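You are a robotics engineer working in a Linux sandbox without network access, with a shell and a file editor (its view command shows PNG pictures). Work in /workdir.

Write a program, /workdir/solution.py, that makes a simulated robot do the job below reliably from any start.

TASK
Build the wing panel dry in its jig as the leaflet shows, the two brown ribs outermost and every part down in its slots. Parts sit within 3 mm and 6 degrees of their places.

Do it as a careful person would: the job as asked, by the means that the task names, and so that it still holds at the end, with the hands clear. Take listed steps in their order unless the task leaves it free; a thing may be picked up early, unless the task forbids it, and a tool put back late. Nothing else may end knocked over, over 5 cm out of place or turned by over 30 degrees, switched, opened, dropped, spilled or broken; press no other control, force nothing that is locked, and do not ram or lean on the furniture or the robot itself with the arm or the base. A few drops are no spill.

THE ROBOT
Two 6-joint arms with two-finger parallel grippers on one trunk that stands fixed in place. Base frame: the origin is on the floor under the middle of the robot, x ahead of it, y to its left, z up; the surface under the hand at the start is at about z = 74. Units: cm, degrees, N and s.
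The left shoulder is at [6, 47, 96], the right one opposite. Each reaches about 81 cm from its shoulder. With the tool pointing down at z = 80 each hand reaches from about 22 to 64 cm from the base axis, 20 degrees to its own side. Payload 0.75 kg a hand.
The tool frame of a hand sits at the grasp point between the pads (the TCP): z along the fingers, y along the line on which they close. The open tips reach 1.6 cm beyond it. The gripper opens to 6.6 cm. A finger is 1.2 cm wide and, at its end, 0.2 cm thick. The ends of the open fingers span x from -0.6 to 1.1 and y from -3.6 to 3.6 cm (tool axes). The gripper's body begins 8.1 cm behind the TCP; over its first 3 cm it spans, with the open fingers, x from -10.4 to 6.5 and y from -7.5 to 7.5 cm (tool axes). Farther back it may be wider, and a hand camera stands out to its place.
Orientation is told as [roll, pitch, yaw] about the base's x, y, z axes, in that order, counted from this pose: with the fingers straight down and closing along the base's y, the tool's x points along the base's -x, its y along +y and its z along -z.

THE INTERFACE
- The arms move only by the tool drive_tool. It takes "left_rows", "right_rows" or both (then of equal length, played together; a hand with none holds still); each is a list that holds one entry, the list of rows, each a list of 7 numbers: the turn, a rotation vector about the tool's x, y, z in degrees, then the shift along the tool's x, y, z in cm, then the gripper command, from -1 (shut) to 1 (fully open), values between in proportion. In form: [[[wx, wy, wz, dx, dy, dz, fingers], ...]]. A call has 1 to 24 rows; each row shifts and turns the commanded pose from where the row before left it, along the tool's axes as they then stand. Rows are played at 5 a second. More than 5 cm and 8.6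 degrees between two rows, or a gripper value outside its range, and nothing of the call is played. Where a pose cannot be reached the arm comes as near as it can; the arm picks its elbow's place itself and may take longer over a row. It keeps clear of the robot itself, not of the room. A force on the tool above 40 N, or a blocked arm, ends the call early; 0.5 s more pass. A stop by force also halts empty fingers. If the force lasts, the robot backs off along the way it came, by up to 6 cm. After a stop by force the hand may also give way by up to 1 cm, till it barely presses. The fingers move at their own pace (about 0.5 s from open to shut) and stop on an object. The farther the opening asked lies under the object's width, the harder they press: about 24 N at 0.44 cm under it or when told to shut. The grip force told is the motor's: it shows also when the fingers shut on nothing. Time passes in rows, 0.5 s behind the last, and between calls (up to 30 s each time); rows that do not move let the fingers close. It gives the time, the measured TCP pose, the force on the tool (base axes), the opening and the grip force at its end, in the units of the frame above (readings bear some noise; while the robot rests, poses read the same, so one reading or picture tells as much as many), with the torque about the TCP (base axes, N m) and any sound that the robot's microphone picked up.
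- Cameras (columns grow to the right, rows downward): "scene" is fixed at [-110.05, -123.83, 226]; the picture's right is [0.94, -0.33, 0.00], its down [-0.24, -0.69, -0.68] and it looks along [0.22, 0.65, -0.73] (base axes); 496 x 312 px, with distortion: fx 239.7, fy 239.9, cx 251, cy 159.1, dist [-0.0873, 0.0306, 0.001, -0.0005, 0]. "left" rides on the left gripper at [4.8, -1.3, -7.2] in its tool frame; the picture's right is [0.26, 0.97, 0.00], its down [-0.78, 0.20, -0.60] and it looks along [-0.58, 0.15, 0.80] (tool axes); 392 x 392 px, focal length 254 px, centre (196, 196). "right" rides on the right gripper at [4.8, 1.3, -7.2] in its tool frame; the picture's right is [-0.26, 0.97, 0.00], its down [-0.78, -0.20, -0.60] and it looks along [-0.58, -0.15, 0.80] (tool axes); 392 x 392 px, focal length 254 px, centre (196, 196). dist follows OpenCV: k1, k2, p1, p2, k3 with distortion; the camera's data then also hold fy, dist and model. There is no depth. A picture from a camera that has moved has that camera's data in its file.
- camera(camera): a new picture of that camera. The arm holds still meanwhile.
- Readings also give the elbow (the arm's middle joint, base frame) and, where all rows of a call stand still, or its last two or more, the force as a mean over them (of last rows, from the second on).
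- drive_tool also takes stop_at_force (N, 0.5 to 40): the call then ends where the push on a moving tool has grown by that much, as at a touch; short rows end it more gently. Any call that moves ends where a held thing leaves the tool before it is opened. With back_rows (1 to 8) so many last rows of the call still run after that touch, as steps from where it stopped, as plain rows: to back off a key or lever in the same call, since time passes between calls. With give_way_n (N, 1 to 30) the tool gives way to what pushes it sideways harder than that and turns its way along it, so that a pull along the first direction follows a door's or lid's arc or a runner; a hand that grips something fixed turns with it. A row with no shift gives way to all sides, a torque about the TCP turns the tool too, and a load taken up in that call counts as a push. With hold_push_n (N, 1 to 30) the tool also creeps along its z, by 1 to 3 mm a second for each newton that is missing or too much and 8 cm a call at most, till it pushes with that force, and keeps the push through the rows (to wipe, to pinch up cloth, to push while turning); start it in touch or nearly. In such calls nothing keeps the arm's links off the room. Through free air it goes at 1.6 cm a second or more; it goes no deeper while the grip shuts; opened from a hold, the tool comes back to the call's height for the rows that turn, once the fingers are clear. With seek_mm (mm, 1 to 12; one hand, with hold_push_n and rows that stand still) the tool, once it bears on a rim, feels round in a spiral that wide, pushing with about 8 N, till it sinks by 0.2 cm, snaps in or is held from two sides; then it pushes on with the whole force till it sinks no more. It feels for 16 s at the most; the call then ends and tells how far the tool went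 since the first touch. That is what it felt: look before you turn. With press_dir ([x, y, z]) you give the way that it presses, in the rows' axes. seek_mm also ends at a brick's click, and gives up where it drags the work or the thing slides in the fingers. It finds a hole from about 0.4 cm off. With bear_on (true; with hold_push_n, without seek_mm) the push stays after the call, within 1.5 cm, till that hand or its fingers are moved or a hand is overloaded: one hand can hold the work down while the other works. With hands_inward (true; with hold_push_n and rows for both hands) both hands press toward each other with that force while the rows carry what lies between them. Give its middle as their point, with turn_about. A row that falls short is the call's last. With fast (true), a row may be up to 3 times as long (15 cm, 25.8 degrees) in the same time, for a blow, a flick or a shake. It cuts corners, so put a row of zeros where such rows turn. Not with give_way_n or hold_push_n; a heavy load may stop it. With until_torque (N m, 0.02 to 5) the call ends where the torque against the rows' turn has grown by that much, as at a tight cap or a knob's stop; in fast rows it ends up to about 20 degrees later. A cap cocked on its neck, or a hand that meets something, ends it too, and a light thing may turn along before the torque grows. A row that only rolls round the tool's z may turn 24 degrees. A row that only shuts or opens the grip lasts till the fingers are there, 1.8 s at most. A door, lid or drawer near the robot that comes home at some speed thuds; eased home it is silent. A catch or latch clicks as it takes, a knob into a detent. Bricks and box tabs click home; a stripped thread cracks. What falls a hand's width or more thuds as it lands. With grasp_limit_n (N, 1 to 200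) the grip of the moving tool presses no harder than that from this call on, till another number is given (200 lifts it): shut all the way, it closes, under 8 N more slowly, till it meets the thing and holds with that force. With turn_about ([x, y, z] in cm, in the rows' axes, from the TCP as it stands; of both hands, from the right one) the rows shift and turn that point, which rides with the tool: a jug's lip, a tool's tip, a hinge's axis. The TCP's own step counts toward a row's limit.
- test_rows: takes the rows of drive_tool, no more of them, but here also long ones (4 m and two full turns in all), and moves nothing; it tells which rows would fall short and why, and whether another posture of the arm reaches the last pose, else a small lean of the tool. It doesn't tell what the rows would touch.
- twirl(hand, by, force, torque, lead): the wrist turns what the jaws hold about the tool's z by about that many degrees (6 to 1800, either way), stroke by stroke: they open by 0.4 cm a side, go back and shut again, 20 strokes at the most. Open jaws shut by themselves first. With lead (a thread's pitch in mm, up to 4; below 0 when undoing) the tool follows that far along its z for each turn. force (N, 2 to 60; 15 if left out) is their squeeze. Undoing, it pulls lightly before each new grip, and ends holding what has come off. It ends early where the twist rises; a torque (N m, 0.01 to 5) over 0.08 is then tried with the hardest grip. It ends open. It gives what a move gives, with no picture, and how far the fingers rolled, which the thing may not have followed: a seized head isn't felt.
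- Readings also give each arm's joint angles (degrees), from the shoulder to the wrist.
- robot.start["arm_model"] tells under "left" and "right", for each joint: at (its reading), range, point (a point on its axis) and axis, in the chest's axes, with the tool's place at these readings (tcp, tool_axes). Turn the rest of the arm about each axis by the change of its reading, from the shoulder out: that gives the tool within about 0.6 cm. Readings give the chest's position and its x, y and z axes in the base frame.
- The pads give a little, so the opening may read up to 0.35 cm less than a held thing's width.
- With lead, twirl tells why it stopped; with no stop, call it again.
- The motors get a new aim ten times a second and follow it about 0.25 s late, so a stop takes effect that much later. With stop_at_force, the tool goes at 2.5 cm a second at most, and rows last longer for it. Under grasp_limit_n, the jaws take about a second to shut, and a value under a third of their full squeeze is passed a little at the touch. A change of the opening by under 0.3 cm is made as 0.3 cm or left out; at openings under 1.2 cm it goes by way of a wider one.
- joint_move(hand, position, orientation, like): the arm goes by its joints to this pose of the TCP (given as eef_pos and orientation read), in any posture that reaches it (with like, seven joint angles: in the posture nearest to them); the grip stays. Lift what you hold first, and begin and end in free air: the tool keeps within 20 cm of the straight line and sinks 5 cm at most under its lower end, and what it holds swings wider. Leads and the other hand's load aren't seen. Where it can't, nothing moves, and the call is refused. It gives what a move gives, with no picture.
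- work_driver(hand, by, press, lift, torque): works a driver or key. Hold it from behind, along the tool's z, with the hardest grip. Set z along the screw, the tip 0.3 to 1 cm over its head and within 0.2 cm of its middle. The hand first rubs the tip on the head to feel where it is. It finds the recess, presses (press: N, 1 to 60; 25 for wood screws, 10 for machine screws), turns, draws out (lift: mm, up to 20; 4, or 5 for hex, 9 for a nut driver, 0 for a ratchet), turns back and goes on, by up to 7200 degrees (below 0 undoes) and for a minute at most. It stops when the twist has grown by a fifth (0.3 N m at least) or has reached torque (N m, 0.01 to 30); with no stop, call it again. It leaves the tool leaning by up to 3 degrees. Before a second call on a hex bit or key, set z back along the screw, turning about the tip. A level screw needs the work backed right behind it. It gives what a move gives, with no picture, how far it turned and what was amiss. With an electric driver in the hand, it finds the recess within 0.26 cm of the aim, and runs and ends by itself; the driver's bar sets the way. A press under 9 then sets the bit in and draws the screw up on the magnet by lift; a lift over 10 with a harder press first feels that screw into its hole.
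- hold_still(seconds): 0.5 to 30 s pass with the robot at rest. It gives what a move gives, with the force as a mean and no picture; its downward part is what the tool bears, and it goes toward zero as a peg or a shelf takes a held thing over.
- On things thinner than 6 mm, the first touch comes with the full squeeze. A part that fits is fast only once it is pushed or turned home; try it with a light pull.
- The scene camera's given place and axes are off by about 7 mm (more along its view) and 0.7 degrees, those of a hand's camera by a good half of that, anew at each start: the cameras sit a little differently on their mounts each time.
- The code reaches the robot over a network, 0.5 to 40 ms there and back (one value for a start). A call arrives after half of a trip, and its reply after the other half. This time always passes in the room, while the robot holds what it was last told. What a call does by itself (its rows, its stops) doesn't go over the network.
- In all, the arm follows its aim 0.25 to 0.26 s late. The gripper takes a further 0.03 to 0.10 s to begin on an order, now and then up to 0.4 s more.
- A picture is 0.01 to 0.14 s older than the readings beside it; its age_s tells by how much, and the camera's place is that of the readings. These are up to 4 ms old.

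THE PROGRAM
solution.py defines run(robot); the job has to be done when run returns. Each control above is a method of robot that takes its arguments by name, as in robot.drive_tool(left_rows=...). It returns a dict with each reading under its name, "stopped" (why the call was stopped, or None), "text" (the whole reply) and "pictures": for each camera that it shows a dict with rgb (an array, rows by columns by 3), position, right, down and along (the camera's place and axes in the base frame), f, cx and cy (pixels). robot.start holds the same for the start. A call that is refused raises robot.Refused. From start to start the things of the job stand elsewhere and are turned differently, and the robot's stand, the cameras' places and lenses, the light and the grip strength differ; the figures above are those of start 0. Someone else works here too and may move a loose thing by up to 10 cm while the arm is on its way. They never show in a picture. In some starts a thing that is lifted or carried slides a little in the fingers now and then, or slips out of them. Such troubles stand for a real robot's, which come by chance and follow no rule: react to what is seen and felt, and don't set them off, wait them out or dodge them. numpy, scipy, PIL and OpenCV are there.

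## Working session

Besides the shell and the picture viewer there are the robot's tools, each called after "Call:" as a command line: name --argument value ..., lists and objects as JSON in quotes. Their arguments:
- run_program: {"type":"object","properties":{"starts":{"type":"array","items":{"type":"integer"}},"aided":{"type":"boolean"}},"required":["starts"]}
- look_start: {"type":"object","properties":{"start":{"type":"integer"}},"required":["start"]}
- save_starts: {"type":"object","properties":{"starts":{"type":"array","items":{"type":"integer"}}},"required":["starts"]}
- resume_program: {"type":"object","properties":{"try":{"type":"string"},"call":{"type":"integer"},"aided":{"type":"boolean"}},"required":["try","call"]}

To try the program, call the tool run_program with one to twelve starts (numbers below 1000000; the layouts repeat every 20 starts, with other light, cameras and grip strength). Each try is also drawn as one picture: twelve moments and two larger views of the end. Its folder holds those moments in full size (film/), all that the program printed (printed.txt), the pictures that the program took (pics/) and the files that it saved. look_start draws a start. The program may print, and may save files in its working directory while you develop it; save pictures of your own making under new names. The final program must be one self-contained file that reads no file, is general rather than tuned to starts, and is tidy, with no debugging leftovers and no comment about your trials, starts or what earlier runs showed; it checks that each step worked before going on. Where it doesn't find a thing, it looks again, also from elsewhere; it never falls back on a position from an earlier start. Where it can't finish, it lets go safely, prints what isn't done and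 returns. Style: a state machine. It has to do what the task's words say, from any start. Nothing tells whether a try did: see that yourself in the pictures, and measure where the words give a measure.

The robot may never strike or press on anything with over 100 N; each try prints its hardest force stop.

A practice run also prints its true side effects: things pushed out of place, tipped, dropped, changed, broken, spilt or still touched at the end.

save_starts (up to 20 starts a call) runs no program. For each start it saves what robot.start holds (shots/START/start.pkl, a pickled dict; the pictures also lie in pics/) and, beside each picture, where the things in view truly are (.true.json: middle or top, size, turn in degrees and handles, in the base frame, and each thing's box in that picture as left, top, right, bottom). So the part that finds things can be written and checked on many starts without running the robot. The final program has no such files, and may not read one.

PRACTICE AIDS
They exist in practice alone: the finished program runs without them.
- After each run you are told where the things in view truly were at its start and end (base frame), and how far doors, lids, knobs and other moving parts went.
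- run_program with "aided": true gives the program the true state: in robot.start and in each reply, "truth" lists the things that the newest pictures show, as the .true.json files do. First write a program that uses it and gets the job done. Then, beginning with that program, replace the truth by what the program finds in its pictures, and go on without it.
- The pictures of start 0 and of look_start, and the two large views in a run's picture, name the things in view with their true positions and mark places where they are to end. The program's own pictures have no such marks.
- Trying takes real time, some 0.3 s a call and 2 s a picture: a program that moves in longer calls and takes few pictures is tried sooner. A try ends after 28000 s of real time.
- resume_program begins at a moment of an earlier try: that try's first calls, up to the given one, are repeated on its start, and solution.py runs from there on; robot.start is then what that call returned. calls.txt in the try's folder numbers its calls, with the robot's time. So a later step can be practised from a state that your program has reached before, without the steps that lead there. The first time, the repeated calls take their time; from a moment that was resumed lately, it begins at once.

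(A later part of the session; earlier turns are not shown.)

Call:
run_program --starts '[112,113,114,115,116,117,118,119,120,121,122,123]' --aided false

```text
start 112: the program ran to its end; ended at 1448 s after 773 calls; force stops 0; side effects: none; picture: runs/021_start112/film.png
truly, at the start (base frame, cm): main spar middle [39.9, 0.4, 76.0], turned -84.0 degrees; rear spar middle [36.0, 0.0, 75.5], turned -84.0 degrees; end rib middle [52.4, 35.3, 76.1], turned -93.0 degrees; foam core rib middle [52.8, 42.3, 76.1], turned -93.0 degrees; foam core rib middle [52.6, 38.8, 76.1], turned -93.0 degrees; foam core rib middle [52.2, 31.8, 76.1], turned -93.0 degrees; foam core rib middle [52.0, 28.3, 76.1], turned -93.0 degrees; foam core rib middle [51.5, 21.3, 76.1], turned -93.0 degrees; end rib middle [51.7, 24.8, 76.1], turned -93.0 degrees; servo mount middle [39.5, 25.3, 75.5], turned -78.0 degrees; servo mount middle [38.6, 36.9, 75.5], turned 6.0 degrees; carbon tube middle [49.8, -25.1, 75.9], turned 1.0 degrees; spruce stringer middle [49.9, -29.1, 75.8], turned 1.0 degrees; leading edge strip middle [50.0, -33.8, 76.5], turned 1.0 degrees; trailing edge strip middle [53.0, -48.1, 74.6], turned 178.0 degrees; rib holder middle [52.2, 31.8, 74.7], turned -93.0 degrees
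truly, at the end (base frame, cm): main spar middle [52.2, -3.5, 77.6], turned -90.0 degrees; rear spar middle [59.7, -3.5, 77.1], turned -90.0 degrees; end rib middle [55.2, -18.5, 77.7], turned -91.0 degrees; foam core rib middle [55.2, -13.4, 77.7], turned -90.0 degrees; foam core rib middle [55.2, -8.4, 77.7], turned -90.0 degrees; foam core rib middle [55.2, -3.4, 77.7], turned -90.0 degrees; foam core rib middle [55.2, 1.6, 77.7], turned -90.0 degrees; foam core rib middle [55.2, 6.6, 77.7], turned -90.0 degrees; end rib middle [55.2, 11.6, 77.7], turned -90.0 degrees; servo mount middle [55.9, -10.9, 77.7], turned -90.0 degrees; servo mount middle [56.0, 4.0, 77.7], turned -90.0 degrees; carbon tube middle [50.1, -3.3, 78.4], turned 90.0 degrees; spruce stringer middle [57.7, -3.3, 78.2], turned 90.0 degrees; leading edge strip middle [47.6, -3.5, 77.3], turned -90.0 degrees; trailing edge strip middle [63.8, -3.5, 76.8], turned -90.0 degrees; blue mailer left inner wall middle [46.7, -63.1, 74.1], turned to 0.0 degrees (shut 90.0, open 0.0)
truly, parts that move: blue mailer left inner wall turns from 90 (shut) to 0 (open) degrees: 0 at the start, 0 to 0 on the way, 0 at the end
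seated 15 troubles 1 the carbon tube is not down in its slots calls 773 clock 1448.0 cpu 198

start 113: the program ran to its end; ended at 1519 s after 803 calls; force stops 0; side effects: none; picture: runs/021_start113/film.png
truly, at the start (base frame, cm): main spar middle [32.8, -21.6, 76.0], turned -87.0 degrees; rear spar middle [28.8, -21.8, 75.5], turned -87.0 degrees; end rib middle [55.8, 19.1, 76.1], turned -92.0 degrees; foam core rib middle [56.0, 26.1, 76.1], turned -92.0 degrees; foam core rib middle [55.9, 22.6, 76.1], turned -92.0 degrees; foam core rib middle [55.7, 15.6, 76.1], turned -92.0 degrees; foam core rib middle [55.6, 12.1, 76.1], turned -92.0 degrees; foam core rib middle [55.4, 5.1, 76.1], turned -92.0 degrees; end rib middle [55.5, 8.6, 76.1], turned -92.0 degrees; servo mount middle [36.8, 9.4, 75.5], turned 111.0 degrees; servo mount middle [32.4, 18.9, 75.5], turned -50.0 degrees; carbon tube middle [44.3, -43.1, 75.9], turned 0.0 degrees; spruce stringer middle [44.2, -47.1, 75.8], turned 0.0 degrees; leading edge strip middle [54.6, -65.0, 75.1], turned -1.0 degrees; trailing edge strip middle [43.9, -56.2, 76.0], turned -14.0 degrees; spar holder middle [30.8, -21.7, 74.8], turned -87.0 degrees
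truly, at the end (base frame, cm): main spar middle [47.2, -18.5, 77.6], turned 90.0 degrees; rear spar middle [54.7, -18.5, 77.1], turned 90.0 degrees; end rib middle [50.3, -33.5, 77.7], turned -90.0 degrees; foam core rib middle [50.3, -28.5, 77.7], turned -90.0 degrees; foam core rib middle [50.3, -23.5, 77.7], turned -90.0 degrees; foam core rib middle [50.3, -18.5, 77.7], turned -90.0 degrees; foam core rib middle [50.3, -13.5, 77.7], turned -90.0 degrees; foam core rib middle [50.2, -8.5, 77.7], turned -90.0 degrees; end rib middle [50.2, -3.5, 77.7], turned -90.0 degrees; servo mount middle [51.1, -25.9, 77.7], turned -90.0 degrees; servo mount middle [51.0, -11.0, 77.7], turned -90.0 degrees; carbon tube middle [45.2, -18.5, 78.4], turned -90.0 degrees; spruce stringer middle [52.8, -18.5, 78.2], turned -90.0 degrees; leading edge strip middle [42.6, -18.6, 77.3], turned -90.0 degrees; trailing edge strip middle [58.8, -18.6, 76.8], turned -90.0 degrees; strip holder middle [44.2, -51.3, 75.0], turned -90.0 degrees
seated 15 troubles 0 None calls 803 clock 1519.0 cpu 232

start 114: the program ran to its end; ended at 1424 s after 753 calls; force stops 0; side effects: none; picture: runs/021_start114/film.png
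truly, at the start (base frame, cm): main spar middle [35.3, -9.9, 76.0], turned -90.0 degrees; rear spar middle [30.3, 11.2, 74.9], turned -94.0 degrees; end rib middle [54.6, 30.5, 76.1], turned -74.0 degrees; foam core rib middle [52.6, 37.2, 76.1], turned -74.0 degrees; foam core rib middle [53.6, 33.8, 76.1], turned -74.0 degrees; foam core rib middle [55.6, 27.1, 76.1], turned -74.0 degrees; foam core rib middle [56.6, 23.7, 76.1], turned -74.0 degrees; foam core rib middle [58.5, 17.0, 76.1], turned -74.0 degrees; end rib middle [57.5, 20.4, 76.1], turned -74.0 degrees; servo mount middle [37.1, 16.8, 75.5], turned 100.0 degrees; servo mount middle [38.4, 25.4, 75.5], turned -116.0 degrees; carbon tube middle [58.3, -30.3, 75.9], turned 10.0 degrees; spruce stringer middle [59.0, -34.2, 75.8], turned 10.0 degrees; leading edge strip middle [59.8, -38.9, 76.5], turned 10.0 degrees; trailing edge strip middle [66.1, -49.8, 75.4], turned -18.0 degrees; spar holder middle [33.3, -9.9, 74.8], turned -90.0 degrees
truly, at the end (base frame, cm): main spar middle [47.2, -8.5, 77.6], turned -90.0 degrees; rear spar middle [54.7, -8.5, 77.1], turned -90.0 degrees; end rib middle [50.2, 6.5, 77.7], turned -90.0 degrees; foam core rib middle [50.2, -18.5, 77.7], turned -90.0 degrees; foam core rib middle [50.2, -13.5, 77.7], turned -90.0 degrees; foam core rib middle [50.2, 1.5, 77.7], turned -90.0 degrees; foam core rib middle [50.2, -8.5, 77.7], turned -90.0 degrees; foam core rib middle [50.2, -3.5, 77.7], turned -90.0 degrees; end rib middle [50.2, -23.5, 77.7], turned -90.0 degrees; servo mount middle [51.0, -1.0, 77.7], turned -89.0 degrees; servo mount middle [51.0, -15.9, 77.7], turned -90.0 degrees; carbon tube middle [45.1, -8.4, 78.4], turned 90.0 degrees; spruce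 stringer middle [52.7, -8.6, 78.2], turned 90.0 degrees; leading edge strip middle [42.6, -8.5, 77.3], turned -90.0 degrees; trailing edge strip middle [58.9, -8.6, 76.8], turned -90.0 degrees; blue mailer left inner wall middle [41.7, -68.1, 74.1], turned to 0.0 degrees (shut 90.0, open 0.0)
truly, parts that move: blue mailer left inner wall turns from 90 (shut) to 0 (open) degrees: 0 at the start, 0 to 0 on the way, 0 at the end; blue mailer left wall top turns from 90 (shut) to 0 (open) degrees: 0 at the start, 0 to 0 on the way, 0 at the end; blue mailer left outer wall turns from 90 (shut) to 0 (open) degrees: -0 at the start, -0 to -0 on the way, -0 at the end; blue mailer left front ear turns from 90 (shut) to 0 (open) degrees: -0 at the start, -0 to -0 on the way, -0 at the end; blue mailer left back ear turns from 90 (shut) to 0 (open) degrees: 0 at the start, 0 to 0 on the way, 0 at the end; blue mailer front wall turns from 90 (shut) to 0 (open) degrees: 0 at the start, 0 to 0 on the way, 0 at the end
seated 15 troubles 0 None calls 753 clock 1424.0 cpu 209

start 115: the program ran to its end; ended at 1418 s after 734 calls; force stops 0; side effects: none; picture: runs/021_start115/film.png
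truly, at the start (base frame, cm): main spar middle [36.7, 3.2, 76.0], turned -81.0 degrees; rear spar middle [32.8, 2.5, 75.5], turned -81.0 degrees; end rib middle [52.0, 33.5, 76.1], turned -79.0 degrees; foam core rib middle [50.7, 40.4, 76.1], turned -79.0 degrees; foam core rib middle [51.4, 36.9, 76.1], turned -79.0 degrees; foam core rib middle [52.7, 30.0, 76.1], turned -79.0 degrees; foam core rib middle [53.3, 26.6, 76.1], turned -79.0 degrees; foam core rib middle [54.6, 19.7, 76.1], turned -79.0 degrees; end rib middle [53.9, 23.2, 76.1], turned -79.0 degrees; servo mount middle [38.1, 43.0, 75.5], turned -30.0 degrees; servo mount middle [35.6, 29.5, 75.5], turned -12.0 degrees; carbon tube middle [51.0, -29.1, 75.9], turned -2.0 degrees; spruce stringer middle [50.9, -33.1, 75.8], turned -2.0 degrees; leading edge strip middle [50.7, -37.9, 76.5], turned -2.0 degrees; trailing edge strip middle [51.3, -50.6, 75.6], turned -146.0 degrees; spar holder middle [34.8, 2.8, 74.8], turned -81.0 degrees
truly, at the end (base frame, cm): main spar middle [47.2, -3.5, 77.6], turned -90.0 degrees; rear spar middle [54.7, -3.5, 77.1], turned -90.0 degrees; end rib middle [50.2, 11.5, 77.7], turned -90.0 degrees; foam core rib middle [50.2, -13.4, 77.7], turned -90.0 degrees; foam core rib middle [50.2, -8.4, 77.7], turned -90.0 degrees; foam core rib middle [50.2, 6.6, 77.7], turned -90.0 degrees; foam core rib middle [50.2, -3.4, 77.7], turned -90.0 degrees; foam core rib middle [50.2, 1.5, 77.7], turned -90.0 degrees; end rib middle [50.2, -18.5, 77.7], turned -90.0 degrees; servo mount middle [51.0, -10.9, 77.7], turned -90.0 degrees; servo mount middle [51.0, 4.0, 77.7], turned -90.0 degrees; carbon tube middle [45.1, -3.4, 78.4], turned 90.0 degrees; spruce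 stringer middle [52.7, -3.5, 78.2], turned 90.0 degrees; leading edge strip middle [42.6, -3.6, 77.3], turned -90.0 degrees; trailing edge strip middle [58.8, -3.5, 76.8], turned -90.0 degrees; blue mailer left inner wall middle [41.7, -63.1, 74.1], turned to -0.0 degrees (shut 90.0, open 0.0)
truly, parts that move: blue mailer left inner wall turns from 90 (shut) to 0 (open) degrees: 0 at the start, 0 to 0 on the way, -0 at the end
seated 15 troubles 1 the servo mount is not where it was calls 734 clock 1417.7 cpu 201

start 116: the program ran to its end; ended at 1342 s after 720 calls; force stops 0; side effects: none; picture: runs/021_start116/film.png
truly, at the start (base frame, cm): main spar middle [34.5, 5.3, 76.0], turned -82.0 degrees; rear spar middle [30.5, 4.7, 75.5], turned -82.0 degrees; end rib middle [56.2, 34.4, 76.1], turned -84.0 degrees; foam core rib middle [55.5, 41.4, 76.1], turned -84.0 degrees; foam core rib middle [55.9, 37.9, 76.1], turned -84.0 degrees; foam core rib middle [56.6, 30.9, 76.1], turned -84.0 degrees; foam core rib middle [56.9, 27.4, 76.1], turned -84.0 degrees; foam core rib middle [57.6, 20.5, 76.1], turned -84.0 degrees; end rib middle [57.3, 23.9, 76.1], turned -84.0 degrees; servo mount middle [32.1, 38.4, 75.5], turned -83.0 degrees; servo mount middle [41.8, 31.1, 75.5], turned -117.0 degrees; carbon tube middle [43.2, -26.2, 75.9], turned 8.0 degrees; spruce stringer middle [43.8, -30.2, 75.8], turned 8.0 degrees; leading edge strip middle [44.5, -34.8, 76.5], turned 8.0 degrees; trailing edge strip middle [58.3, -52.9, 74.6], turned 178.0 degrees; spar holder middle [32.5, 5.0, 74.8], turned -82.0 degrees
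truly, at the end (base frame, cm): main spar middle [47.2, -3.5, 77.6], turned -90.0 degrees; rear spar middle [54.7, -3.5, 77.1], turned -90.0 degrees; end rib middle [50.2, 11.6, 77.7], turned -90.0 degrees; foam core rib middle [50.2, -13.4, 77.7], turned -90.0 degrees; foam core rib middle [50.2, -8.4, 77.7], turned -90.0 degrees; foam core rib middle [50.2, 6.6, 77.7], turned -90.0 degrees; foam core rib middle [50.2, -3.5, 77.7], turned -90.0 degrees; foam core rib middle [50.2, 1.5, 77.7], turned -90.0 degrees; end rib middle [50.1, -18.5, 77.7], turned -90.0 degrees; servo mount middle [51.0, -11.0, 77.7], turned -90.0 degrees; servo mount middle [50.9, 4.0, 77.7], turned -90.0 degrees; carbon tube middle [45.1, -3.4, 78.4], turned -90.0 degrees; spruce stringer middle [52.7, -3.6, 78.2], turned -90.0 degrees; leading edge strip middle [42.6, -3.6, 77.3], turned -90.0 degrees; trailing edge strip middle [58.8, -3.5, 76.8], turned -90.0 degrees; blue mailer left inner wall middle [41.7, -63.1, 74.1], turned to 0.0 degrees (shut 90.0, open 0.0)
truly, parts that move: blue mailer left inner wall turns from 90 (shut) to 0 (open) degrees: 0 at the start, 0 to 0 on the way, 0 at the end; blue mailer left outer wall turns from 90 (shut) to 0 (open) degrees: -0 at the start, -0 to -0 on the way, -0 at the end
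seated 15 troubles 0 None calls 720 clock 1341.6 cpu 204

start 117: the program ran to its end; ended at 1548 s after 780 calls; force stops 0; side effects: none; picture: runs/021_start117/film.png
truly, at the start (base frame, cm): main spar middle [38.2, -5.7, 76.0], turned -85.0 degrees; rear spar middle [34.3, -6.0, 75.5], turned -85.0 degrees; end rib middle [60.6, 29.8, 76.1], turned -84.0 degrees; foam core rib middle [59.8, 36.8, 76.1], turned -84.0 degrees; foam core rib middle [60.2, 33.3, 76.1], turned -84.0 degrees; foam core rib middle [61.0, 26.3, 76.1], turned -84.0 degrees; foam core rib middle [61.4, 22.8, 76.1], turned -84.0 degrees; foam core rib middle [62.1, 15.9, 76.1], turned -84.0 degrees; end rib middle [61.7, 19.4, 76.1], turned -84.0 degrees; servo mount middle [39.2, 20.7, 75.5], turned -35.0 degrees; servo mount middle [41.0, 31.6, 75.5], turned -168.0 degrees; carbon tube middle [51.4, -34.2, 75.9], turned 5.0 degrees; spruce stringer middle [51.8, -38.2, 75.8], turned 5.0 degrees; leading edge strip middle [51.7, -56.2, 75.1], turned -1.0 degrees; trailing edge strip middle [52.8, -49.1, 76.0], turned 5.0 degrees; spar holder middle [36.2, -5.8, 74.8], turned -85.0 degrees
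truly, at the end (base frame, cm): main spar middle [52.2, -8.5, 77.6], turned -90.0 degrees; rear spar middle [59.7, -8.5, 77.1], turned -90.0 degrees; end rib middle [55.2, 6.5, 77.7], turned -90.0 degrees; foam core rib middle [55.2, -18.5, 77.7], turned -90.0 degrees; foam core rib middle [55.2, -13.5, 77.7], turned -90.0 degrees; foam core rib middle [55.2, -8.4, 77.7], turned -90.0 degrees; foam core rib middle [55.2, 1.6, 77.7], turned -90.0 degrees; foam core rib middle [55.2, -3.5, 77.7], turned -90.0 degrees; end rib middle [55.2, -23.4, 77.7], turned -90.0 degrees; servo mount middle [56.0, -16.0, 77.7], turned -90.0 degrees; servo mount middle [56.0, -1.0, 77.7], turned -90.0 degrees; carbon tube middle [50.1, -8.4, 78.4], turned 90.0 degrees; spruce stringer middle [57.7, -8.5, 78.2], turned 90.0 degrees; leading edge strip middle [47.5, -8.5, 77.3], turned -90.0 degrees; trailing edge strip middle [63.8, -8.4, 76.8], turned -90.0 degrees; blue mailer left inner wall middle [46.7, -68.1, 74.1], turned to 0.0 degrees (shut 90.0, open 0.0)
truly, parts that move: blue mailer left inner wall turns from 90 (shut) to 0 (open) degrees: 0 at the start, 0 to 0 on the way, 0 at the end; blue mailer left outer wall turns from 90 (shut) to 0 (open) degrees: -0 at the start, -0 to -0 on the way, -0 at the end; blue mailer left back ear turns from 90 (shut) to 0 (open) degrees: 0 at the start, 0 to 0 on the way, 0 at the end; blue mailer left wall top turns from 90 (shut) to 0 (open) degrees: 0 at the start, 0 to 0 on the way, 0 at the end; blue mailer left front ear turns from 90 (shut) to 0 (open) degrees: -0 at the start, -0 to -0 on the way, -0 at the end; blue mailer front wall turns from 90 (shut) to 0 (open) degrees: 0 at the start, 0 to 0 on the way, 0 at the end
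seated 15 troubles 1 the servo mount is not where it was calls 780 clock 1547.8 cpu 230

start 118: the program ran to its end; ended at 1427 s after 745 calls; force stops 0; side effects: none; picture: runs/021_start118/film.png
truly, at the start (base frame, cm): main spar middle [35.8, 2.8, 76.0], turned -96.0 degrees; rear spar middle [31.8, 3.2, 75.5], turned -96.0 degrees; end rib middle [56.1, 34.0, 76.1], turned -87.0 degrees; foam core rib middle [55.7, 40.9, 76.1], turned -87.0 degrees; foam core rib middle [55.9, 37.4, 76.1], turned -87.0 degrees; foam core rib middle [56.3, 30.5, 76.1], turned -87.0 degrees; foam core rib middle [56.5, 27.0, 76.1], turned -87.0 degrees; foam core rib middle [56.9, 20.0, 76.1], turned -87.0 degrees; end rib middle [56.7, 23.5, 76.1], turned -87.0 degrees; servo mount middle [32.8, 40.4, 75.5], turned -127.0 degrees; servo mount middle [44.3, 32.7, 75.5], turned 176.0 degrees; carbon tube middle [50.0, -27.2, 75.9], turned 9.0 degrees; spruce stringer middle [50.6, -31.1, 75.8], turned 9.0 degrees; leading edge strip middle [51.3, -35.8, 76.5], turned 9.0 degrees; trailing edge strip middle [56.8, -44.8, 75.4], turned 169.0 degrees; spar holder middle [33.8, 3.0, 74.8], turned -96.0 degrees
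truly, at the end (base frame, cm): main spar middle [47.2, -3.5, 77.6], turned -90.0 degrees; rear spar middle [54.7, -3.5, 77.1], turned -90.0 degrees; end rib middle [50.2, 11.5, 77.7], turned -90.0 degrees; foam core rib middle [50.2, -13.5, 77.7], turned -90.0 degrees; foam core rib middle [50.2, -8.5, 77.7], turned -90.0 degrees; foam core rib middle [50.2, -3.5, 77.7], turned -90.0 degrees; foam core rib middle [50.2, 6.5, 77.7], turned -90.0 degrees; foam core rib middle [50.2, 1.5, 77.7], turned -90.0 degrees; end rib middle [50.2, -18.5, 77.7], turned -90.0 degrees; servo mount middle [50.9, -11.0, 77.7], turned -90.0 degrees; servo mount middle [51.0, 4.0, 77.7], turned -90.0 degrees; carbon tube middle [45.1, -3.5, 78.4], turned 90.0 degrees; spruce stringer middle [52.7, -3.7, 78.2], turned 90.0 degrees; leading edge strip middle [42.6, -3.4, 77.3], turned -90.0 degrees; trailing edge strip middle [58.9, -3.5, 76.8], turned -90.0 degrees; blue mailer left inner wall middle [41.7, -63.1, 74.1], turned to 0.0 degrees (shut 90.0, open 0.0)
truly, parts that move: blue mailer left inner wall turns from 90 (shut) to 0 (open) degrees: 0 at the start, 0 to 0 on the way, 0 at the end; blue mailer left front ear turns from 90 (shut) to 0 (open) degrees: -0 at the start, -0 to -0 on the way, -0 at the end; blue mailer left outer wall turns from 90 (shut) to 0 (open) degrees: -0 at the start, -0 to -0 on the way, -0 at the end; blue mailer left back ear turns from 90 (shut) to 0 (open) degrees: 0 at the start, 0 to 0 on the way, 0 at the end; blue mailer front wall turns from 90 (shut) to 0 (open) degrees: 0 at the start, 0 to 0 on the way, 0 at the end; blue mailer left lid wing turns from 90 (shut) to 0 (open) degrees: 0 at the start, 0 to 0 on the way, 0 at the end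; blue mailer back wall turns from 90 (shut) to 0 (open) degrees: -0 at the start, -0 to -0 on the way, -0 at the end
seated 15 troubles 0 None calls 745 clock 1426.9 cpu 187

start 119: the program ran to its end; ended at 1499 s after 776 calls; force stops 0; side effects: none; picture: runs/021_start119/film.png
truly, at the start (base frame, cm): main spar middle [38.2, -6.1, 76.0], turned -94.0 degrees; rear spar middle [34.2, -5.8, 75.5], turned -94.0 degrees; end rib middle [60.9, 29.4, 76.1], turned -79.0 degrees; foam core rib middle [59.6, 36.3, 76.1], turned -79.0 degrees; foam core rib middle [60.3, 32.8, 76.1], turned -79.0 degrees; foam core rib middle [61.6, 26.0, 76.1], turned -79.0 degrees; foam core rib middle [62.3, 22.5, 76.1], turned -79.0 degrees; foam core rib middle [63.6, 15.6, 76.1], turned -79.0 degrees; end rib middle [62.9, 19.1, 76.1], turned -79.0 degrees; servo mount middle [45.3, 22.1, 75.5], turned 118.0 degrees; servo mount middle [46.2, 32.4, 75.5], turned 107.0 degrees; carbon tube middle [53.6, -31.5, 75.9], turned -4.0 degrees; spruce stringer middle [53.3, -35.5, 75.8], turned -4.0 degrees; leading edge strip middle [53.0, -40.2, 76.5], turned -4.0 degrees; trailing edge strip middle [51.7, -54.2, 75.5], turned 25.0 degrees; spar holder middle [36.2, -6.0, 74.8], turned -94.0 degrees
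truly, at the end (base frame, cm): main spar middle [52.2, -8.5, 77.6], turned -90.0 degrees; rear spar middle [59.7, -8.5, 77.1], turned -90.0 degrees; end rib middle [55.1, 6.5, 77.7], turned -90.0 degrees; foam core rib middle [55.2, -13.4, 77.7], turned -90.0 degrees; foam core rib middle [55.2, -18.5, 77.7], turned -90.0 degrees; foam core rib middle [55.2, -8.4, 77.7], turned -90.0 degrees; foam core rib middle [55.1, 1.6, 77.7], turned -90.0 degrees; foam core rib middle [55.2, -3.5, 77.7], turned -90.0 degrees; end rib middle [55.2, -23.5, 77.7], turned -90.0 degrees; servo mount middle [55.9, -0.9, 77.7], turned -90.0 degrees; servo mount middle [56.0, -15.9, 77.7], turned -90.0 degrees; carbon tube middle [50.1, -8.5, 78.4], turned 90.0 degrees; spruce stringer middle [57.7, -8.4, 78.2], turned 90.0 degrees; leading edge strip middle [47.6, -8.6, 77.3], turned -90.0 degrees; trailing edge strip middle [63.8, -8.4, 76.8], turned -90.0 degrees; blue mailer left inner wall middle [46.7, -68.1, 74.1], turned to 0.0 degrees (shut 90.0, open 0.0)
truly, parts that move: blue mailer left inner wall turns from 90 (shut) to 0 (open) degrees: 0 at the start, 0 to 0 on the way, 0 at the end
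seated 15 troubles 0 None calls 776 clock 1499.4 cpu 209

start 120: the program ran to its end; ended at 1527 s after 797 calls; force stops 0; side effects: none; picture: runs/021_start120/film.png
truly, at the start (base frame, cm): main spar middle [39.4, 1.3, 76.0], turned -98.0 degrees; rear spar middle [35.4, 1.9, 75.5], turned -98.0 degrees; end rib middle [63.7, 40.8, 76.1], turned -96.0 degrees; foam core rib middle [64.5, 47.7, 76.1], turned -96.0 degrees; foam core rib middle [64.1, 44.2, 76.1], turned -96.0 degrees; foam core rib middle [63.3, 37.3, 76.1], turned -96.0 degrees; foam core rib middle [62.9, 33.8, 76.1], turned -96.0 degrees; end rib middle [62.6, 30.3, 76.1], turned -96.0 degrees; servo mount middle [43.4, 47.3, 75.5], turned -30.0 degrees; servo mount middle [39.5, 25.4, 75.5], turned -12.0 degrees; carbon tube middle [45.3, -25.9, 75.9], turned 6.0 degrees; spruce stringer middle [45.7, -29.9, 75.8], turned 6.0 degrees; leading edge strip middle [46.2, -34.6, 76.5], turned 6.0 degrees; trailing edge strip middle [63.8, -46.3, 74.6], turned 6.0 degrees; spar holder middle [37.4, 1.6, 74.8], turned -98.0 degrees; rib holder middle [63.3, 37.3, 74.7], turned -96.0 degrees
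truly, at the end (base frame, cm): main spar middle [52.2, 1.5, 77.6], turned -90.0 degrees; rear spar middle [59.7, 1.5, 77.1], turned -90.0 degrees; end rib middle [55.1, 16.6, 77.7], turned -90.0 degrees; foam core rib middle [55.2, -3.4, 77.7], turned -90.0 degrees; foam core rib middle [55.2, 11.6, 77.7], turned -90.0 degrees; foam core rib middle [55.2, -8.4, 77.7], turned -90.0 degrees; foam core rib middle [55.2, 1.6, 77.7], turned -90.0 degrees; foam core rib middle [55.2, 6.5, 77.7], turned -90.0 degrees; end rib middle [55.2, -13.4, 77.7], turned -90.0 degrees; servo mount middle [56.0, -6.0, 77.7], turned -90.0 degrees; servo mount middle [56.0, 9.0, 77.7], turned -90.0 degrees; carbon tube middle [50.0, 1.5, 78.4], turned 90.0 degrees; spruce stringer middle [57.7, 1.5, 78.2], turned 90.0 degrees; leading edge strip middle [47.6, 1.6, 77.3], turned -90.0 degrees; trailing edge strip middle [63.8, 1.6, 76.8], turned -90.0 degrees; blue mailer left front ear middle [38.0, -66.0, 74.1], turned to -0.0 degrees (shut 90.0, open 0.0)
truly, parts that move: blue mailer left front ear turns from 90 (shut) to 0 (open) degrees: -0 at the start, -0 to -0 on the way, -0 at the end; blue mailer left inner wall turns from 90 (shut) to 0 (open) degrees: 0 at the start, 0 to 0 on the way, 0 at the end; blue mailer left outer wall turns from 90 (shut) to 0 (open) degrees: -0 at the start, -0 to -0 on the way, -0 at the end; blue mailer left back ear turns from 90 (shut) to 0 (open) degrees: 0 at the start, 0 to 0 on the way, 0 at the end; blue mailer left lid wing turns from 90 (shut) to 0 (open) degrees: 0 at the start, 0 to 0 on the way, 0 at the end; blue mailer left wall top turns from 90 (shut) to 0 (open) degrees: 0 at the start, 0 to 0 on the way, 0 at the end; blue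 mailer front wall turns from 90 (shut) to 0 (open) degrees: 0 at the start, 0 to 0 on the way, 0 at the end
seated 15 troubles 1 the carbon tube is not down in its slots calls 797 clock 1526.6 cpu 218

start 121: the program ran to its end; ended at 1541 s after 788 calls; force stops 0; side effects: none; picture: runs/021_start121/film.png
truly, at the start (base frame, cm): main spar middle [34.0, -18.0, 76.0], turned -87.0 degrees; rear spar middle [30.0, -18.3, 75.5], turned -87.0 degrees; end rib middle [55.4, 19.1, 76.1], turned -97.0 degrees; foam core rib middle [56.2, 26.1, 76.1], turned -97.0 degrees; foam core rib middle [55.8, 22.6, 76.1], turned -97.0 degrees; foam core rib middle [55.0, 15.7, 76.1], turned -97.0 degrees; foam core rib middle [54.5, 12.2, 76.1], turned -97.0 degrees; foam core rib middle [53.7, 5.2, 76.1], turned -97.0 degrees; end rib middle [54.1, 8.7, 76.1], turned -97.0 degrees; servo mount middle [32.7, 22.1, 75.5], turned -77.0 degrees; servo mount middle [34.6, 7.6, 75.5], turned 170.0 degrees; carbon tube middle [41.7, -43.5, 75.9], turned 6.0 degrees; spruce stringer middle [42.1, -47.5, 75.8], turned 6.0 degrees; leading edge strip middle [47.2, -66.6, 75.1], turned -176.0 degrees; trailing edge strip middle [43.2, -58.4, 76.0], turned 6.0 degrees; spar holder middle [32.0, -18.1, 74.8], turned -87.0 degrees
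truly, at the end (base frame, cm): main spar middle [47.2, -18.5, 77.6], turned 90.0 degrees; rear spar middle [54.7, -18.5, 77.1], turned 90.0 degrees; end rib middle [50.2, -33.5, 77.7], turned -90.0 degrees; foam core rib middle [50.2, -28.5, 77.7], turned -90.0 degrees; foam core rib middle [50.2, -23.5, 77.7], turned -90.0 degrees; foam core rib middle [50.1, -18.5, 77.7], turned -90.0 degrees; foam core rib middle [50.1, -13.5, 77.7], turned -90.0 degrees; foam core rib middle [50.1, -8.5, 77.7], turned -90.0 degrees; end rib middle [50.1, -3.5, 77.7], turned -90.0 degrees; servo mount middle [51.0, -11.0, 77.7], turned -90.0 degrees; servo mount middle [51.0, -25.9, 77.7], turned -90.0 degrees; carbon tube middle [45.0, -18.4, 78.4], turned -90.0 degrees; spruce stringer middle [52.6, -18.6, 78.2], turned -90.0 degrees; leading edge strip middle [42.5, -18.5, 77.3], turned -90.0 degrees; trailing edge strip middle [58.8, -18.6, 76.8], turned -90.0 degrees; strip holder middle [42.5, -51.7, 75.0], turned -84.0 degrees
truly, parts that move: blue mailer left inner wall turns from 90 (shut) to 0 (open) degrees: 0 at the start, 0 to 0 on the way, 0 at the end; blue mailer left wall top turns from 90 (shut) to 0 (open) degrees: 0 at the start, 0 to 0 on the way, 0 at the end; blue mailer left front ear turns from 90 (shut) to 0 (open) degrees: -0 at the start, -0 to -0 on the way, -0 at the end; blue mailer left outer wall turns from 90 (shut) to 0 (open) degrees: -0 at the start, -0 to -0 on the way, -0 at the end; door lever turns from 0 (shut) to 40 (open) degrees: -0 at the start, -0 to -0 on the way, -0 at the end
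seated 15 troubles 0 None calls 788 clock 1541.0 cpu 225

start 122: the program ran to its end; ended at 1477 s after 783 calls; force stops 0; side effects: none; picture: runs/021_start122/film.png
truly, at the start (base frame, cm): main spar middle [34.7, 4.9, 76.0], turned -87.0 degrees; rear spar middle [30.7, 4.7, 75.5], turned -87.0 degrees; end rib middle [50.0, 32.7, 76.1], turned -87.0 degrees; foam core rib middle [49.6, 39.7, 76.1], turned -87.0 degrees; foam core rib middle [49.8, 36.2, 76.1], turned -87.0 degrees; foam core rib middle [50.2, 29.2, 76.1], turned -87.0 degrees; foam core rib middle [50.4, 25.7, 76.1], turned -87.0 degrees; foam core rib middle [50.8, 18.7, 76.1], turned -87.0 degrees; end rib middle [50.6, 22.2, 76.1], turned -87.0 degrees; servo mount middle [33.8, 32.5, 75.5], turned -20.0 degrees; servo mount middle [36.3, 42.0, 75.5], turned -17.0 degrees; carbon tube middle [48.5, -27.2, 75.9], turned 2.0 degrees; spruce stringer middle [48.6, -31.2, 75.8], turned 2.0 degrees; leading edge strip middle [48.7, -36.0, 76.5], turned 2.0 degrees; trailing edge strip middle [56.1, -49.3, 74.6], turned -1.0 degrees; spar holder middle [32.7, 4.8, 74.8], turned -87.0 degrees
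truly, at the end (base frame, cm): main spar middle [47.2, -3.4, 77.6], turned -90.0 degrees; rear spar middle [54.7, -3.5, 77.1], turned -90.0 degrees; end rib middle [50.2, -18.5, 77.7], turned -90.0 degrees; foam core rib middle [50.2, -13.5, 77.7], turned -90.0 degrees; foam core rib middle [50.2, -8.4, 77.7], turned -90.0 degrees; foam core rib middle [50.2, -3.4, 77.7], turned -90.0 degrees; foam core rib middle [50.2, 6.6, 77.7], turned -90.0 degrees; foam core rib middle [50.2, 1.5, 77.7], turned -90.0 degrees; end rib middle [50.2, 11.6, 77.7], turned -90.0 degrees; servo mount middle [51.0, 4.1, 77.7], turned -90.0 degrees; servo mount middle [51.0, -10.9, 77.7], turned -90.0 degrees; carbon tube middle [45.1, -3.5, 78.4], turned -90.0 degrees; spruce stringer middle [52.7, -3.5, 78.2], turned -90.0 degrees; leading edge strip middle [42.6, -3.5, 77.3], turned -90.0 degrees; trailing edge strip middle [58.8, -3.6, 76.8], turned -90.0 degrees; blue mailer left inner wall middle [41.7, -63.1, 74.1], turned to 0.0 degrees (shut 90.0, open 0.0)
truly, parts that move: blue mailer left inner wall turns from 90 (shut) to 0 (open) degrees: 0 at the start, 0 to 0 on the way, 0 at the end
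seated 15 troubles 1 a main spar was not found calls 783 clock 1477.0 cpu 241

start 123: the program ran to its end; ended at 1613 s after 848 calls; force stops 0; side effects: none; picture: runs/021_start123/film.png
truly, at the start (base frame, cm): main spar middle [42.8, -9.7, 76.0], turned -88.0 degrees; rear spar middle [38.8, -9.9, 75.5], turned -88.0 degrees; end rib middle [56.6, 26.3, 76.1], turned -83.0 degrees; foam core rib middle [55.7, 33.2, 76.1], turned -83.0 degrees; foam core rib middle [56.1, 29.7, 76.1], turned -83.0 degrees; foam core rib middle [57.0, 22.8, 76.1], turned -83.0 degrees; foam core rib middle [57.4, 19.3, 76.1], turned -83.0 degrees; foam core rib middle [58.3, 12.4, 76.1], turned -83.0 degrees; end rib middle [57.8, 15.8, 76.1], turned -83.0 degrees; servo mount middle [40.9, 16.7, 75.5], turned 92.0 degrees; servo mount middle [37.6, 24.9, 75.5], turned 96.0 degrees; carbon tube middle [53.0, -38.5, 75.9], turned -8.0 degrees; spruce stringer middle [52.5, -42.5, 75.8], turned -8.0 degrees; leading edge strip middle [51.9, -47.2, 76.5], turned -8.0 degrees; trailing edge strip middle [56.0, -57.9, 75.8], turned -156.0 degrees; spar holder middle [40.8, -9.8, 74.8], turned -88.0 degrees
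truly, at the end (base frame, cm): main spar middle [52.2, -13.5, 77.6], turned -90.0 degrees; rear spar middle [59.7, -13.5, 77.1], turned -90.0 degrees; end rib middle [55.2, -28.5, 77.7], turned -90.0 degrees; foam core rib middle [55.2, -18.5, 77.7], turned -90.0 degrees; foam core rib middle [55.2, -23.5, 77.7], turned -90.0 degrees; foam core rib middle [55.2, -13.5, 77.7], turned -90.0 degrees; foam core rib middle [55.2, -8.5, 77.7], turned -90.0 degrees; foam core rib middle [55.2, -3.5, 77.7], turned -90.0 degrees; end rib middle [55.2, 1.5, 77.7], turned -90.0 degrees; servo mount middle [56.0, -6.0, 77.7], turned -90.0 degrees; servo mount middle [56.0, -20.9, 77.7], turned -90.0 degrees; carbon tube middle [50.1, -13.5, 78.4], turned 90.0 degrees; spruce stringer middle [57.7, -13.4, 78.2], turned -90.0 degrees; leading edge strip middle [47.6, -13.5, 77.3], turned -90.0 degrees; trailing edge strip middle [63.8, -13.5, 76.8], turned -90.0 degrees; strip holder middle [51.9, -46.7, 75.0], turned -98.0 degrees
truly, parts that move: blue mailer left inner wall turns from 90 (shut) to 0 (open) degrees: 0 at the start, 0 to 0 on the way, 0 at the end; blue mailer left wall top turns from 90 (shut) to 0 (open) degrees: 0 at the start, 0 to 0 on the way, 0 at the end
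seated 15 troubles 0 None calls 848 clock 1612.8 cpu 227
```

```bash
cd /workdir; for k in 112 113 114 115 116 117 118 119 120 121 122 123; do echo "== $k"; grep -v "^     " runs/021_start$k/notes.txt | awk '/^\[/{st=$2} /located (carbon|stringer)/{ if (st!="approach") {gsub(/\[/,"[ "); kind=($2=="carbon")?"T":"S"; o=($2=="carbon")?1:0; printf "%s:%s y=%s | ", kind, substr(st,1,4), $(7+o)} } END{print ""}'; done
```

```text
== 112
T:aim y=-0.01 | T:insp y=0.23 | T:scru y=0.26 | T:aim y=-0. | T:insp y=0.02 | S:aim y=0.16 | S:insp y=-0.19 | T:chec y=-0.14 | S:chec y=-0.17 | 
== 113
T:aim y=0.11 | T:insp y=-0.07 | S:aim y=-0.02 | S:insp y=-0.01 | T:chec y=-0.01 | S:chec y=-0.01 | 
== 114
T:aim y=0.07 | T:insp y=0.04 | S:aim y=-0.18 | S:insp y=0.08 | T:chec y=-0.05 | S:chec y=0.09 | 
== 115
T:aim y=-0.04 | T:insp y=-0.01 | S:aim y=-0.08 | S:insp y=0.04 | T:chec y=0.03 | S:chec y=0.05 | 
== 116
T:aim y=0.15 | T:insp y=-0.06 | S:aim y=0.07 | S:insp y=-0.06 | T:chec y=0.1 | S:chec y=-0.05 | T:chec y=0.09 | S:chec y=-0.06 | 
== 117
T:aim y=-0.06 | T:insp y=0.24 | T:scru y=0.07 | S:aim y=-0.06 | S:insp y=0.03 | T:chec y=-0.09 | S:chec y=0.05 | 
== 118
T:aim y=-0.29 | T:insp y=0.14 | S:aim y=0.14 | S:insp y=-0.16 | T:chec y=0.06 | S:chec y=-0.17 | 
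== 119
T:aim y=0.02 | T:insp y=-0.09 | S:aim y=-0.1 | S:insp y=0.07 | T:chec y=-0.03 | S:chec y=0.1 | 
== 120
T:aim y=0.41 | T:insp y=-0.02 | S:aim y=0.08 | S:insp y=-0.03 | T:chec y=0.21 | T:scru y=0.28 | T:aim y=-0. | T:insp y=0.02 | T:chec y=0. | S:chec y=-0.03 | 
== 121
T:aim y=-0.04 | T:insp y=0.01 | S:aim y=-0.14 | S:insp y=0.11 | T:chec y=-0.05 | S:chec y=0.06 | 
== 122
T:aim y=-0.11 | T:insp y=0.11 | S:aim y=0.06 | S:insp y=-0.24 | S:scru y=-0.06 | T:chec y=0.01 | S:chec y=-0.02 | 
== 123
T:aim y=0.09 | T:insp y=-0.04 | S:aim y=0.17 | S:insp y=0.12 | T:chec y=0.01 | S:chec y=0.07 | 
```

```bash
cd /workdir && awk '/approach stringer/{f=1} /approach leading/{f=0} f' runs/021_start118/notes.txt | cut -c1-150; awk '/approach carbon/{f=1} /approach leading/{f=0} f' runs/021_start112/notes.txt | cut -c1-150; head -12 runs/021_start122/notes.txt | cut -c1-200
```

```text
[624] approach stringer right cost 1.1 lean 12 at [-0.   -6.3   0.13] [ 50.82 -30.94  75.71] up [-0.13  0.01  0.99] heading -81
   located stringer 0.58 262 [ 0.08 -0.01 -0.01 -0.03 -2.58 -0.03] max [0.01 0.09 0.05]
[627] pick
     630 z 76.67 miss [ 0.18 -0.09  0.08] [ 0.07 -0.26  0.09]
     631 z 76.69 miss [-0.07 -0.09 -0.1 ] [-0.06  0.02  0.07]
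     632 z 75.39 miss [0.07 0.1  0.02] [-0.05  0.13  0.19]
     633 z 75.29 miss [ 0.01 -0.08 -0.  ] [-0.27 -0.21  0.05]
     636 z 83.27 miss [-0.05 -0.06 -0.09] [-0.2   0.13 -0.02]
   width 0.49 grasp [0.11 0.   0.08 0.   0.01 0.  ]
[636] carry
[637] aim
   located stringer 0.63 345 [-0.    0.14  0.17 -0.82  0.03  0.13] max [0.04 0.15 0.41]
   in hand [ 0.19  0.01  0.23  0.06 -0.82  0.12] width 0.49
[641] insert
     642 z 79.08 miss [-0.08 -0.08 -0.16] [0.12 0.14 0.17]
     643 z 79.26 miss [-0.19 -0.12 -0.22] [-0.18  0.43  0.12]
     644 z 79.26 miss [-0.17  0.04 -0.11] [-0.17  0.24  0.17]
     645 z 78.58 miss [-0.04 -0.1  -0.03] [-0.05 -0.25 -0.3 ]
     646 z 78.83 miss [-0.09 -0.08 -0.04] [-0.27  0.33 -0.  ]
     647 z 78.66 miss [-0.05  0.03 -0.11] [ 0.13  0.04 -0.04]
     648 z 77.18 miss [ 0.01 -0.06  0.32] [-0.17  0.14  0.09]
[648] release
[651] inspect
   located stringer 0.64 424 [ 0.05 -0.16  0.03 -0.09 -0.46 -0.  ] max [0.05 0.16 0.06]
   SEAT [52.8  -3.31 77.72] OK
[655] examine
   examined leading edge [ 51.67 -35.64  76.44] up [0. 0. 1.] heading 99
[551] approach carbon tube right cost 0.5 lean 12 at [0.   2.5  0.23] [ 50.07 -24.6   75.25] up [-0.   -0.01  1.  ] heading 92
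   located carbon tube 0.52 192 [ 0.05  0.19  0.04  1.26  0.01 -0.04] max [0.2  0.06 0.4 ]
[553] pick
     556 z 76.51 miss [ 0.11 -0.04 -0.03] [0.01 0.05 0.08]
     557 z 75.05 miss [-0.01  0.07  0.04] [0.22 0.07 0.07]
     560 z 81.17 miss [-0.01  0.03 -0.04] [-0.09  0.17  0.13]
   width 0.88 grasp [ 0.01 -0.   -0.05 -0.   -0.15 -0.  ]
[560] carry
[563] aim
   located carbon tube 0.72 225 [ 0.01 -0.01  0.14  0.39  0.25 -0.39] max [0.13 0.02 0.25]
   in hand [-0.05  0.03  0.15  0.32  0.39 -0.33] width 0.88
[567] insert
     568 z 79.78 miss [0.   0.08 0.06] [-0.03 -0.38 -0.13]
     569 z 79.28 miss [0.09 0.08 0.09] [ 0.26 -0.15  0.04]
     570 z 79.31 miss [ 0.04 -0.12 -0.01] [-0.26  0.   -0.13]
     571 z 79.31 miss [-0.01 -0.08 -0.  ] [-0.26  0.1  -0.11]
     572 z 77.63 miss [-0.13 -0.07 -0.02] [-0.24  0.22  0.17]
     573 z 77.66 miss [0.09 0.06 0.41] [-0.03 -0.06  0.19]
     574 z 77.74 miss [-0.    0.16  0.15] [ 0.07 -0.05  0.1 ]
     575 z 77.64 miss [0.06 0.12 0.24] [ 0.09 -0.24  0.15]
     576 z 77.74 miss [-0.03 -0.04 -0.12] [-0.23  0.03  0.13]
[576] release
[579] inspect
   located carbon tube 0.56 253 [ 0.04  0.23 -0.07  0.55  0.09  0.19] max [0.09 0.24 0.22]
   SEAT [49.95 -3.03 77.81] 
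[583] scrutinise
   located carbon tube 0.65 612 [-0.01  0.26  0.03  0.2   0.13  0.03] max [0.02 0.26 0.09]
   TROUBLE 1 the carbon tube is not down in its slots
   SEAT [49.95 -3.03 77.81] 
[591] approach carbon tube right cost 0.9 lean 12 at [0.   2.5  0.23] [49.96 -3.29 78.34] up [-0.  0.  1.] heading -180
   located carbon tube 0.62 195 [ 0.01  0.02 -0.02 -0.06  0.02  0.03] max [0.02 0.02 0.04]
[593] pick
     596 z 79.36 miss [ 0.11 -0.03  0.05] [ 0.26 -0.18 -0.22]
     597 z 78.06 miss [-0.12 -0.18 -0.31] [-0.14  0.21  0.22]
     598 z 78.06 miss [-0.11 -0.09 -0.17] [-0.35  0.19  0.2 ]
     599 z 77.91 miss [-0.08  0.08  0.06] [ 0.15  0.21 -0.09]
     600 z 77.91 miss [0.   0.05 0.05] [ 0.06  0.01 -0.04]
     603 z 82.52 miss [ 0.   -0.05 -0.18] [-0.27 -0.06  0.04]
   width 0.88 grasp [-0.03 -0.    0.09 -0.    0.06 -0.  ]
[603] carry
[604] aim
   located carbon tube 0.77 284 [ 0.01 -0.   -0.12 -0.07  0.05 -0.06] max [0.03 0.   0.15]
   in hand [ 0.03  0.02 -0.12  0.06 -0.07 -0.05] width 0.88
[607] insert
     608 z 79.93 miss [-0.19 -0.13 -0.36] [-0.26  0.66 -0.11]
     609 z 79.78 miss [-0.08 -0.1  -0.16] [-0.24  0.36 -0.08]
     610 z 79.78 miss [-0.01 -0.05 -0.12] [-0.13  0.27 -0.1 ]
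     611 z 79.43 miss [0.15 0.09 0.27] [ 0.11 -0.39 -0.16]
     612 z 79.58 miss [-0.03 -0.01 -0.13] [-0.1  -0.11  0.02]
     613 z 77.78 miss [0.06 0.06 0.26] [ 0.03 -0.28  0.12]
     614 z 78.02 miss [ 0.02 -0.05  0.01] [-0.08 -0.09  0.17]
[614] release
[617] inspect
   located carbon tube 0.48 306 [-0.04  0.02  0.07 -0.03  0.02 -0.15] max [0.09 0.02 0.08]
   SEAT [49.95 -3.03 77.81] OK
[621] examine
   examined stringer [ 49.89 -28.66  75.72] up [-0.2   0.    0.98] heading 91
[626] approach stringer right cost 2.0 lean 24 at [0.   6.3  0.21] [ 49.89 -28.66  75.72] up [-0.2   0.    0.98] heading 91
   located stringer 0.6 292 [ 0.11  0.08 -0.04  0.02 -2.72  0.08] max [0.08 0.12 0.09]
[629] pick
     632 z 76.59 miss [0.13 0.11 0.03] [-0.21  0.01 -0.22]
     633 z 76.44 miss [0.05 0.12 0.04] [ 0.38 -0.23 -0.07]
     634 z 75.49 miss [-0.    0.06  0.  ] [ 0.04  0.18 -0.07]
     637 z 81.10 miss [-0.11 -0.06 -0.12] [-0.2   0.38  0.06]
   width 0.49 grasp [-0.05 -0.   -0.01  0.   -0.34  0.  ]
[637] carry
[640] aim
   located stringer 0.67 316 [-0.01  0.16 -0.04 -0.55  0.2  -0.16] max [0.05 0.17 0.2 ]
   in hand [ 0.19  0.01 -0.03  0.25 -0.55 -0.07] width 0.49
[644] insert
     645 z 79.63 miss [-0.1  -0.1  -0.24] [-0.07  0.21 -0.05]
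     646 z 79.73 miss [0.08 0.1  0.2 ] [ 0.15 -0.23  0.12]
     647 z 79.68 miss [ 0.01  0.01 -0.18] [-0.06 -0.07  0.02]
     648 z 79.13 miss [-0.12 -0.17 -0.32] [-0.4   0.55  0.11]
     649 z 78.98 miss [-0.1  -0.04 -0.23] [-0.07  0.3   0.11]
     650 z 78.98 miss [ 0.17 -0.05  0.07] [-0.02 -0.43 -0.12]
     651 z 79.13 miss [ 0.02 -0.01  0.11] [-0.05 -0.06  0.13]
     652 z 77.73 miss [0.18 0.08 0.73] [ 0.31 -0.49 -0.04]
     653 z 77.73 miss [0.04 0.15 0.74] [ 0.6  -0.28  0.04]
     654 z 77.73 miss [0.25 0.09 0.59] [ 0.51 -0.38 -0.28]
     655 z 77.73 miss [0.01 0.05 0.28] [ 0.09 -0.14 -0.07]
[655] release
[658] inspect
   located stringer 0.57 436 [-0.01 -0.19  0.04 -0.08 -0.21 -0.22] max [0.08 0.19 0.07]
   SEAT [57.51 -2.99 77.72] OK
[662] examine
   examined leading edge [ 49.75 -33.3   76.4 ] up [ 0.01 -0.02  1.  ] heading 92
[2] find_jig
[4] calibrate
[41] survey
   missing {'spar holder': 1, 'main spar': 1}
   TROUBLE 1 a main spar was not found
[61] survey
   missing {}
   found main spar [34.78  4.31 76.  ] up [0. 0. 1.] heading 2
   found spar holder [32.76  4.18 74.81] up [0. 0. 1.] heading 2
[84] examine
   examined main spar [34.79  4.35 75.99] up [-0.01  0.    1.  ] heading 2
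[91] approach main spar right cost 0.5 lean 12 at [-0.   -2.5   1.38] [34.79  4.35 75.99] up [-0.01  0.    1.  ] heading 2
```

```bash
cd /workdir && ls && wc -l src/*.py && cat mk && diff -r src tmp/src_021 && echo same
```

```text
__pycache__
dev
explib.py
explib2.py
kin.py
mk
pics
plan1.py
plan2.py
plan3.py
runs
shots
solution.py
src
start0
tmp
tools.py
   228 src/10_frames.py
   266 src/20_shapes.py
   430 src/30_vision.py
   167 src/40_arms.py
   149 src/50_room.py
   297 src/60_bench.py
   284 src/70_plan.py
   564 src/90_builder.py
  2385 total
#!/bin/sh
# ./mk dev|final
cd /workdir
if [ "$1" = final ]; then cat src/*.py > solution.py; else cat src/*.py dev/rec.py dev/watch.py $2 > solution.py; fi
python3 -m py_compile solution.py && wc -l solution.py
same
```

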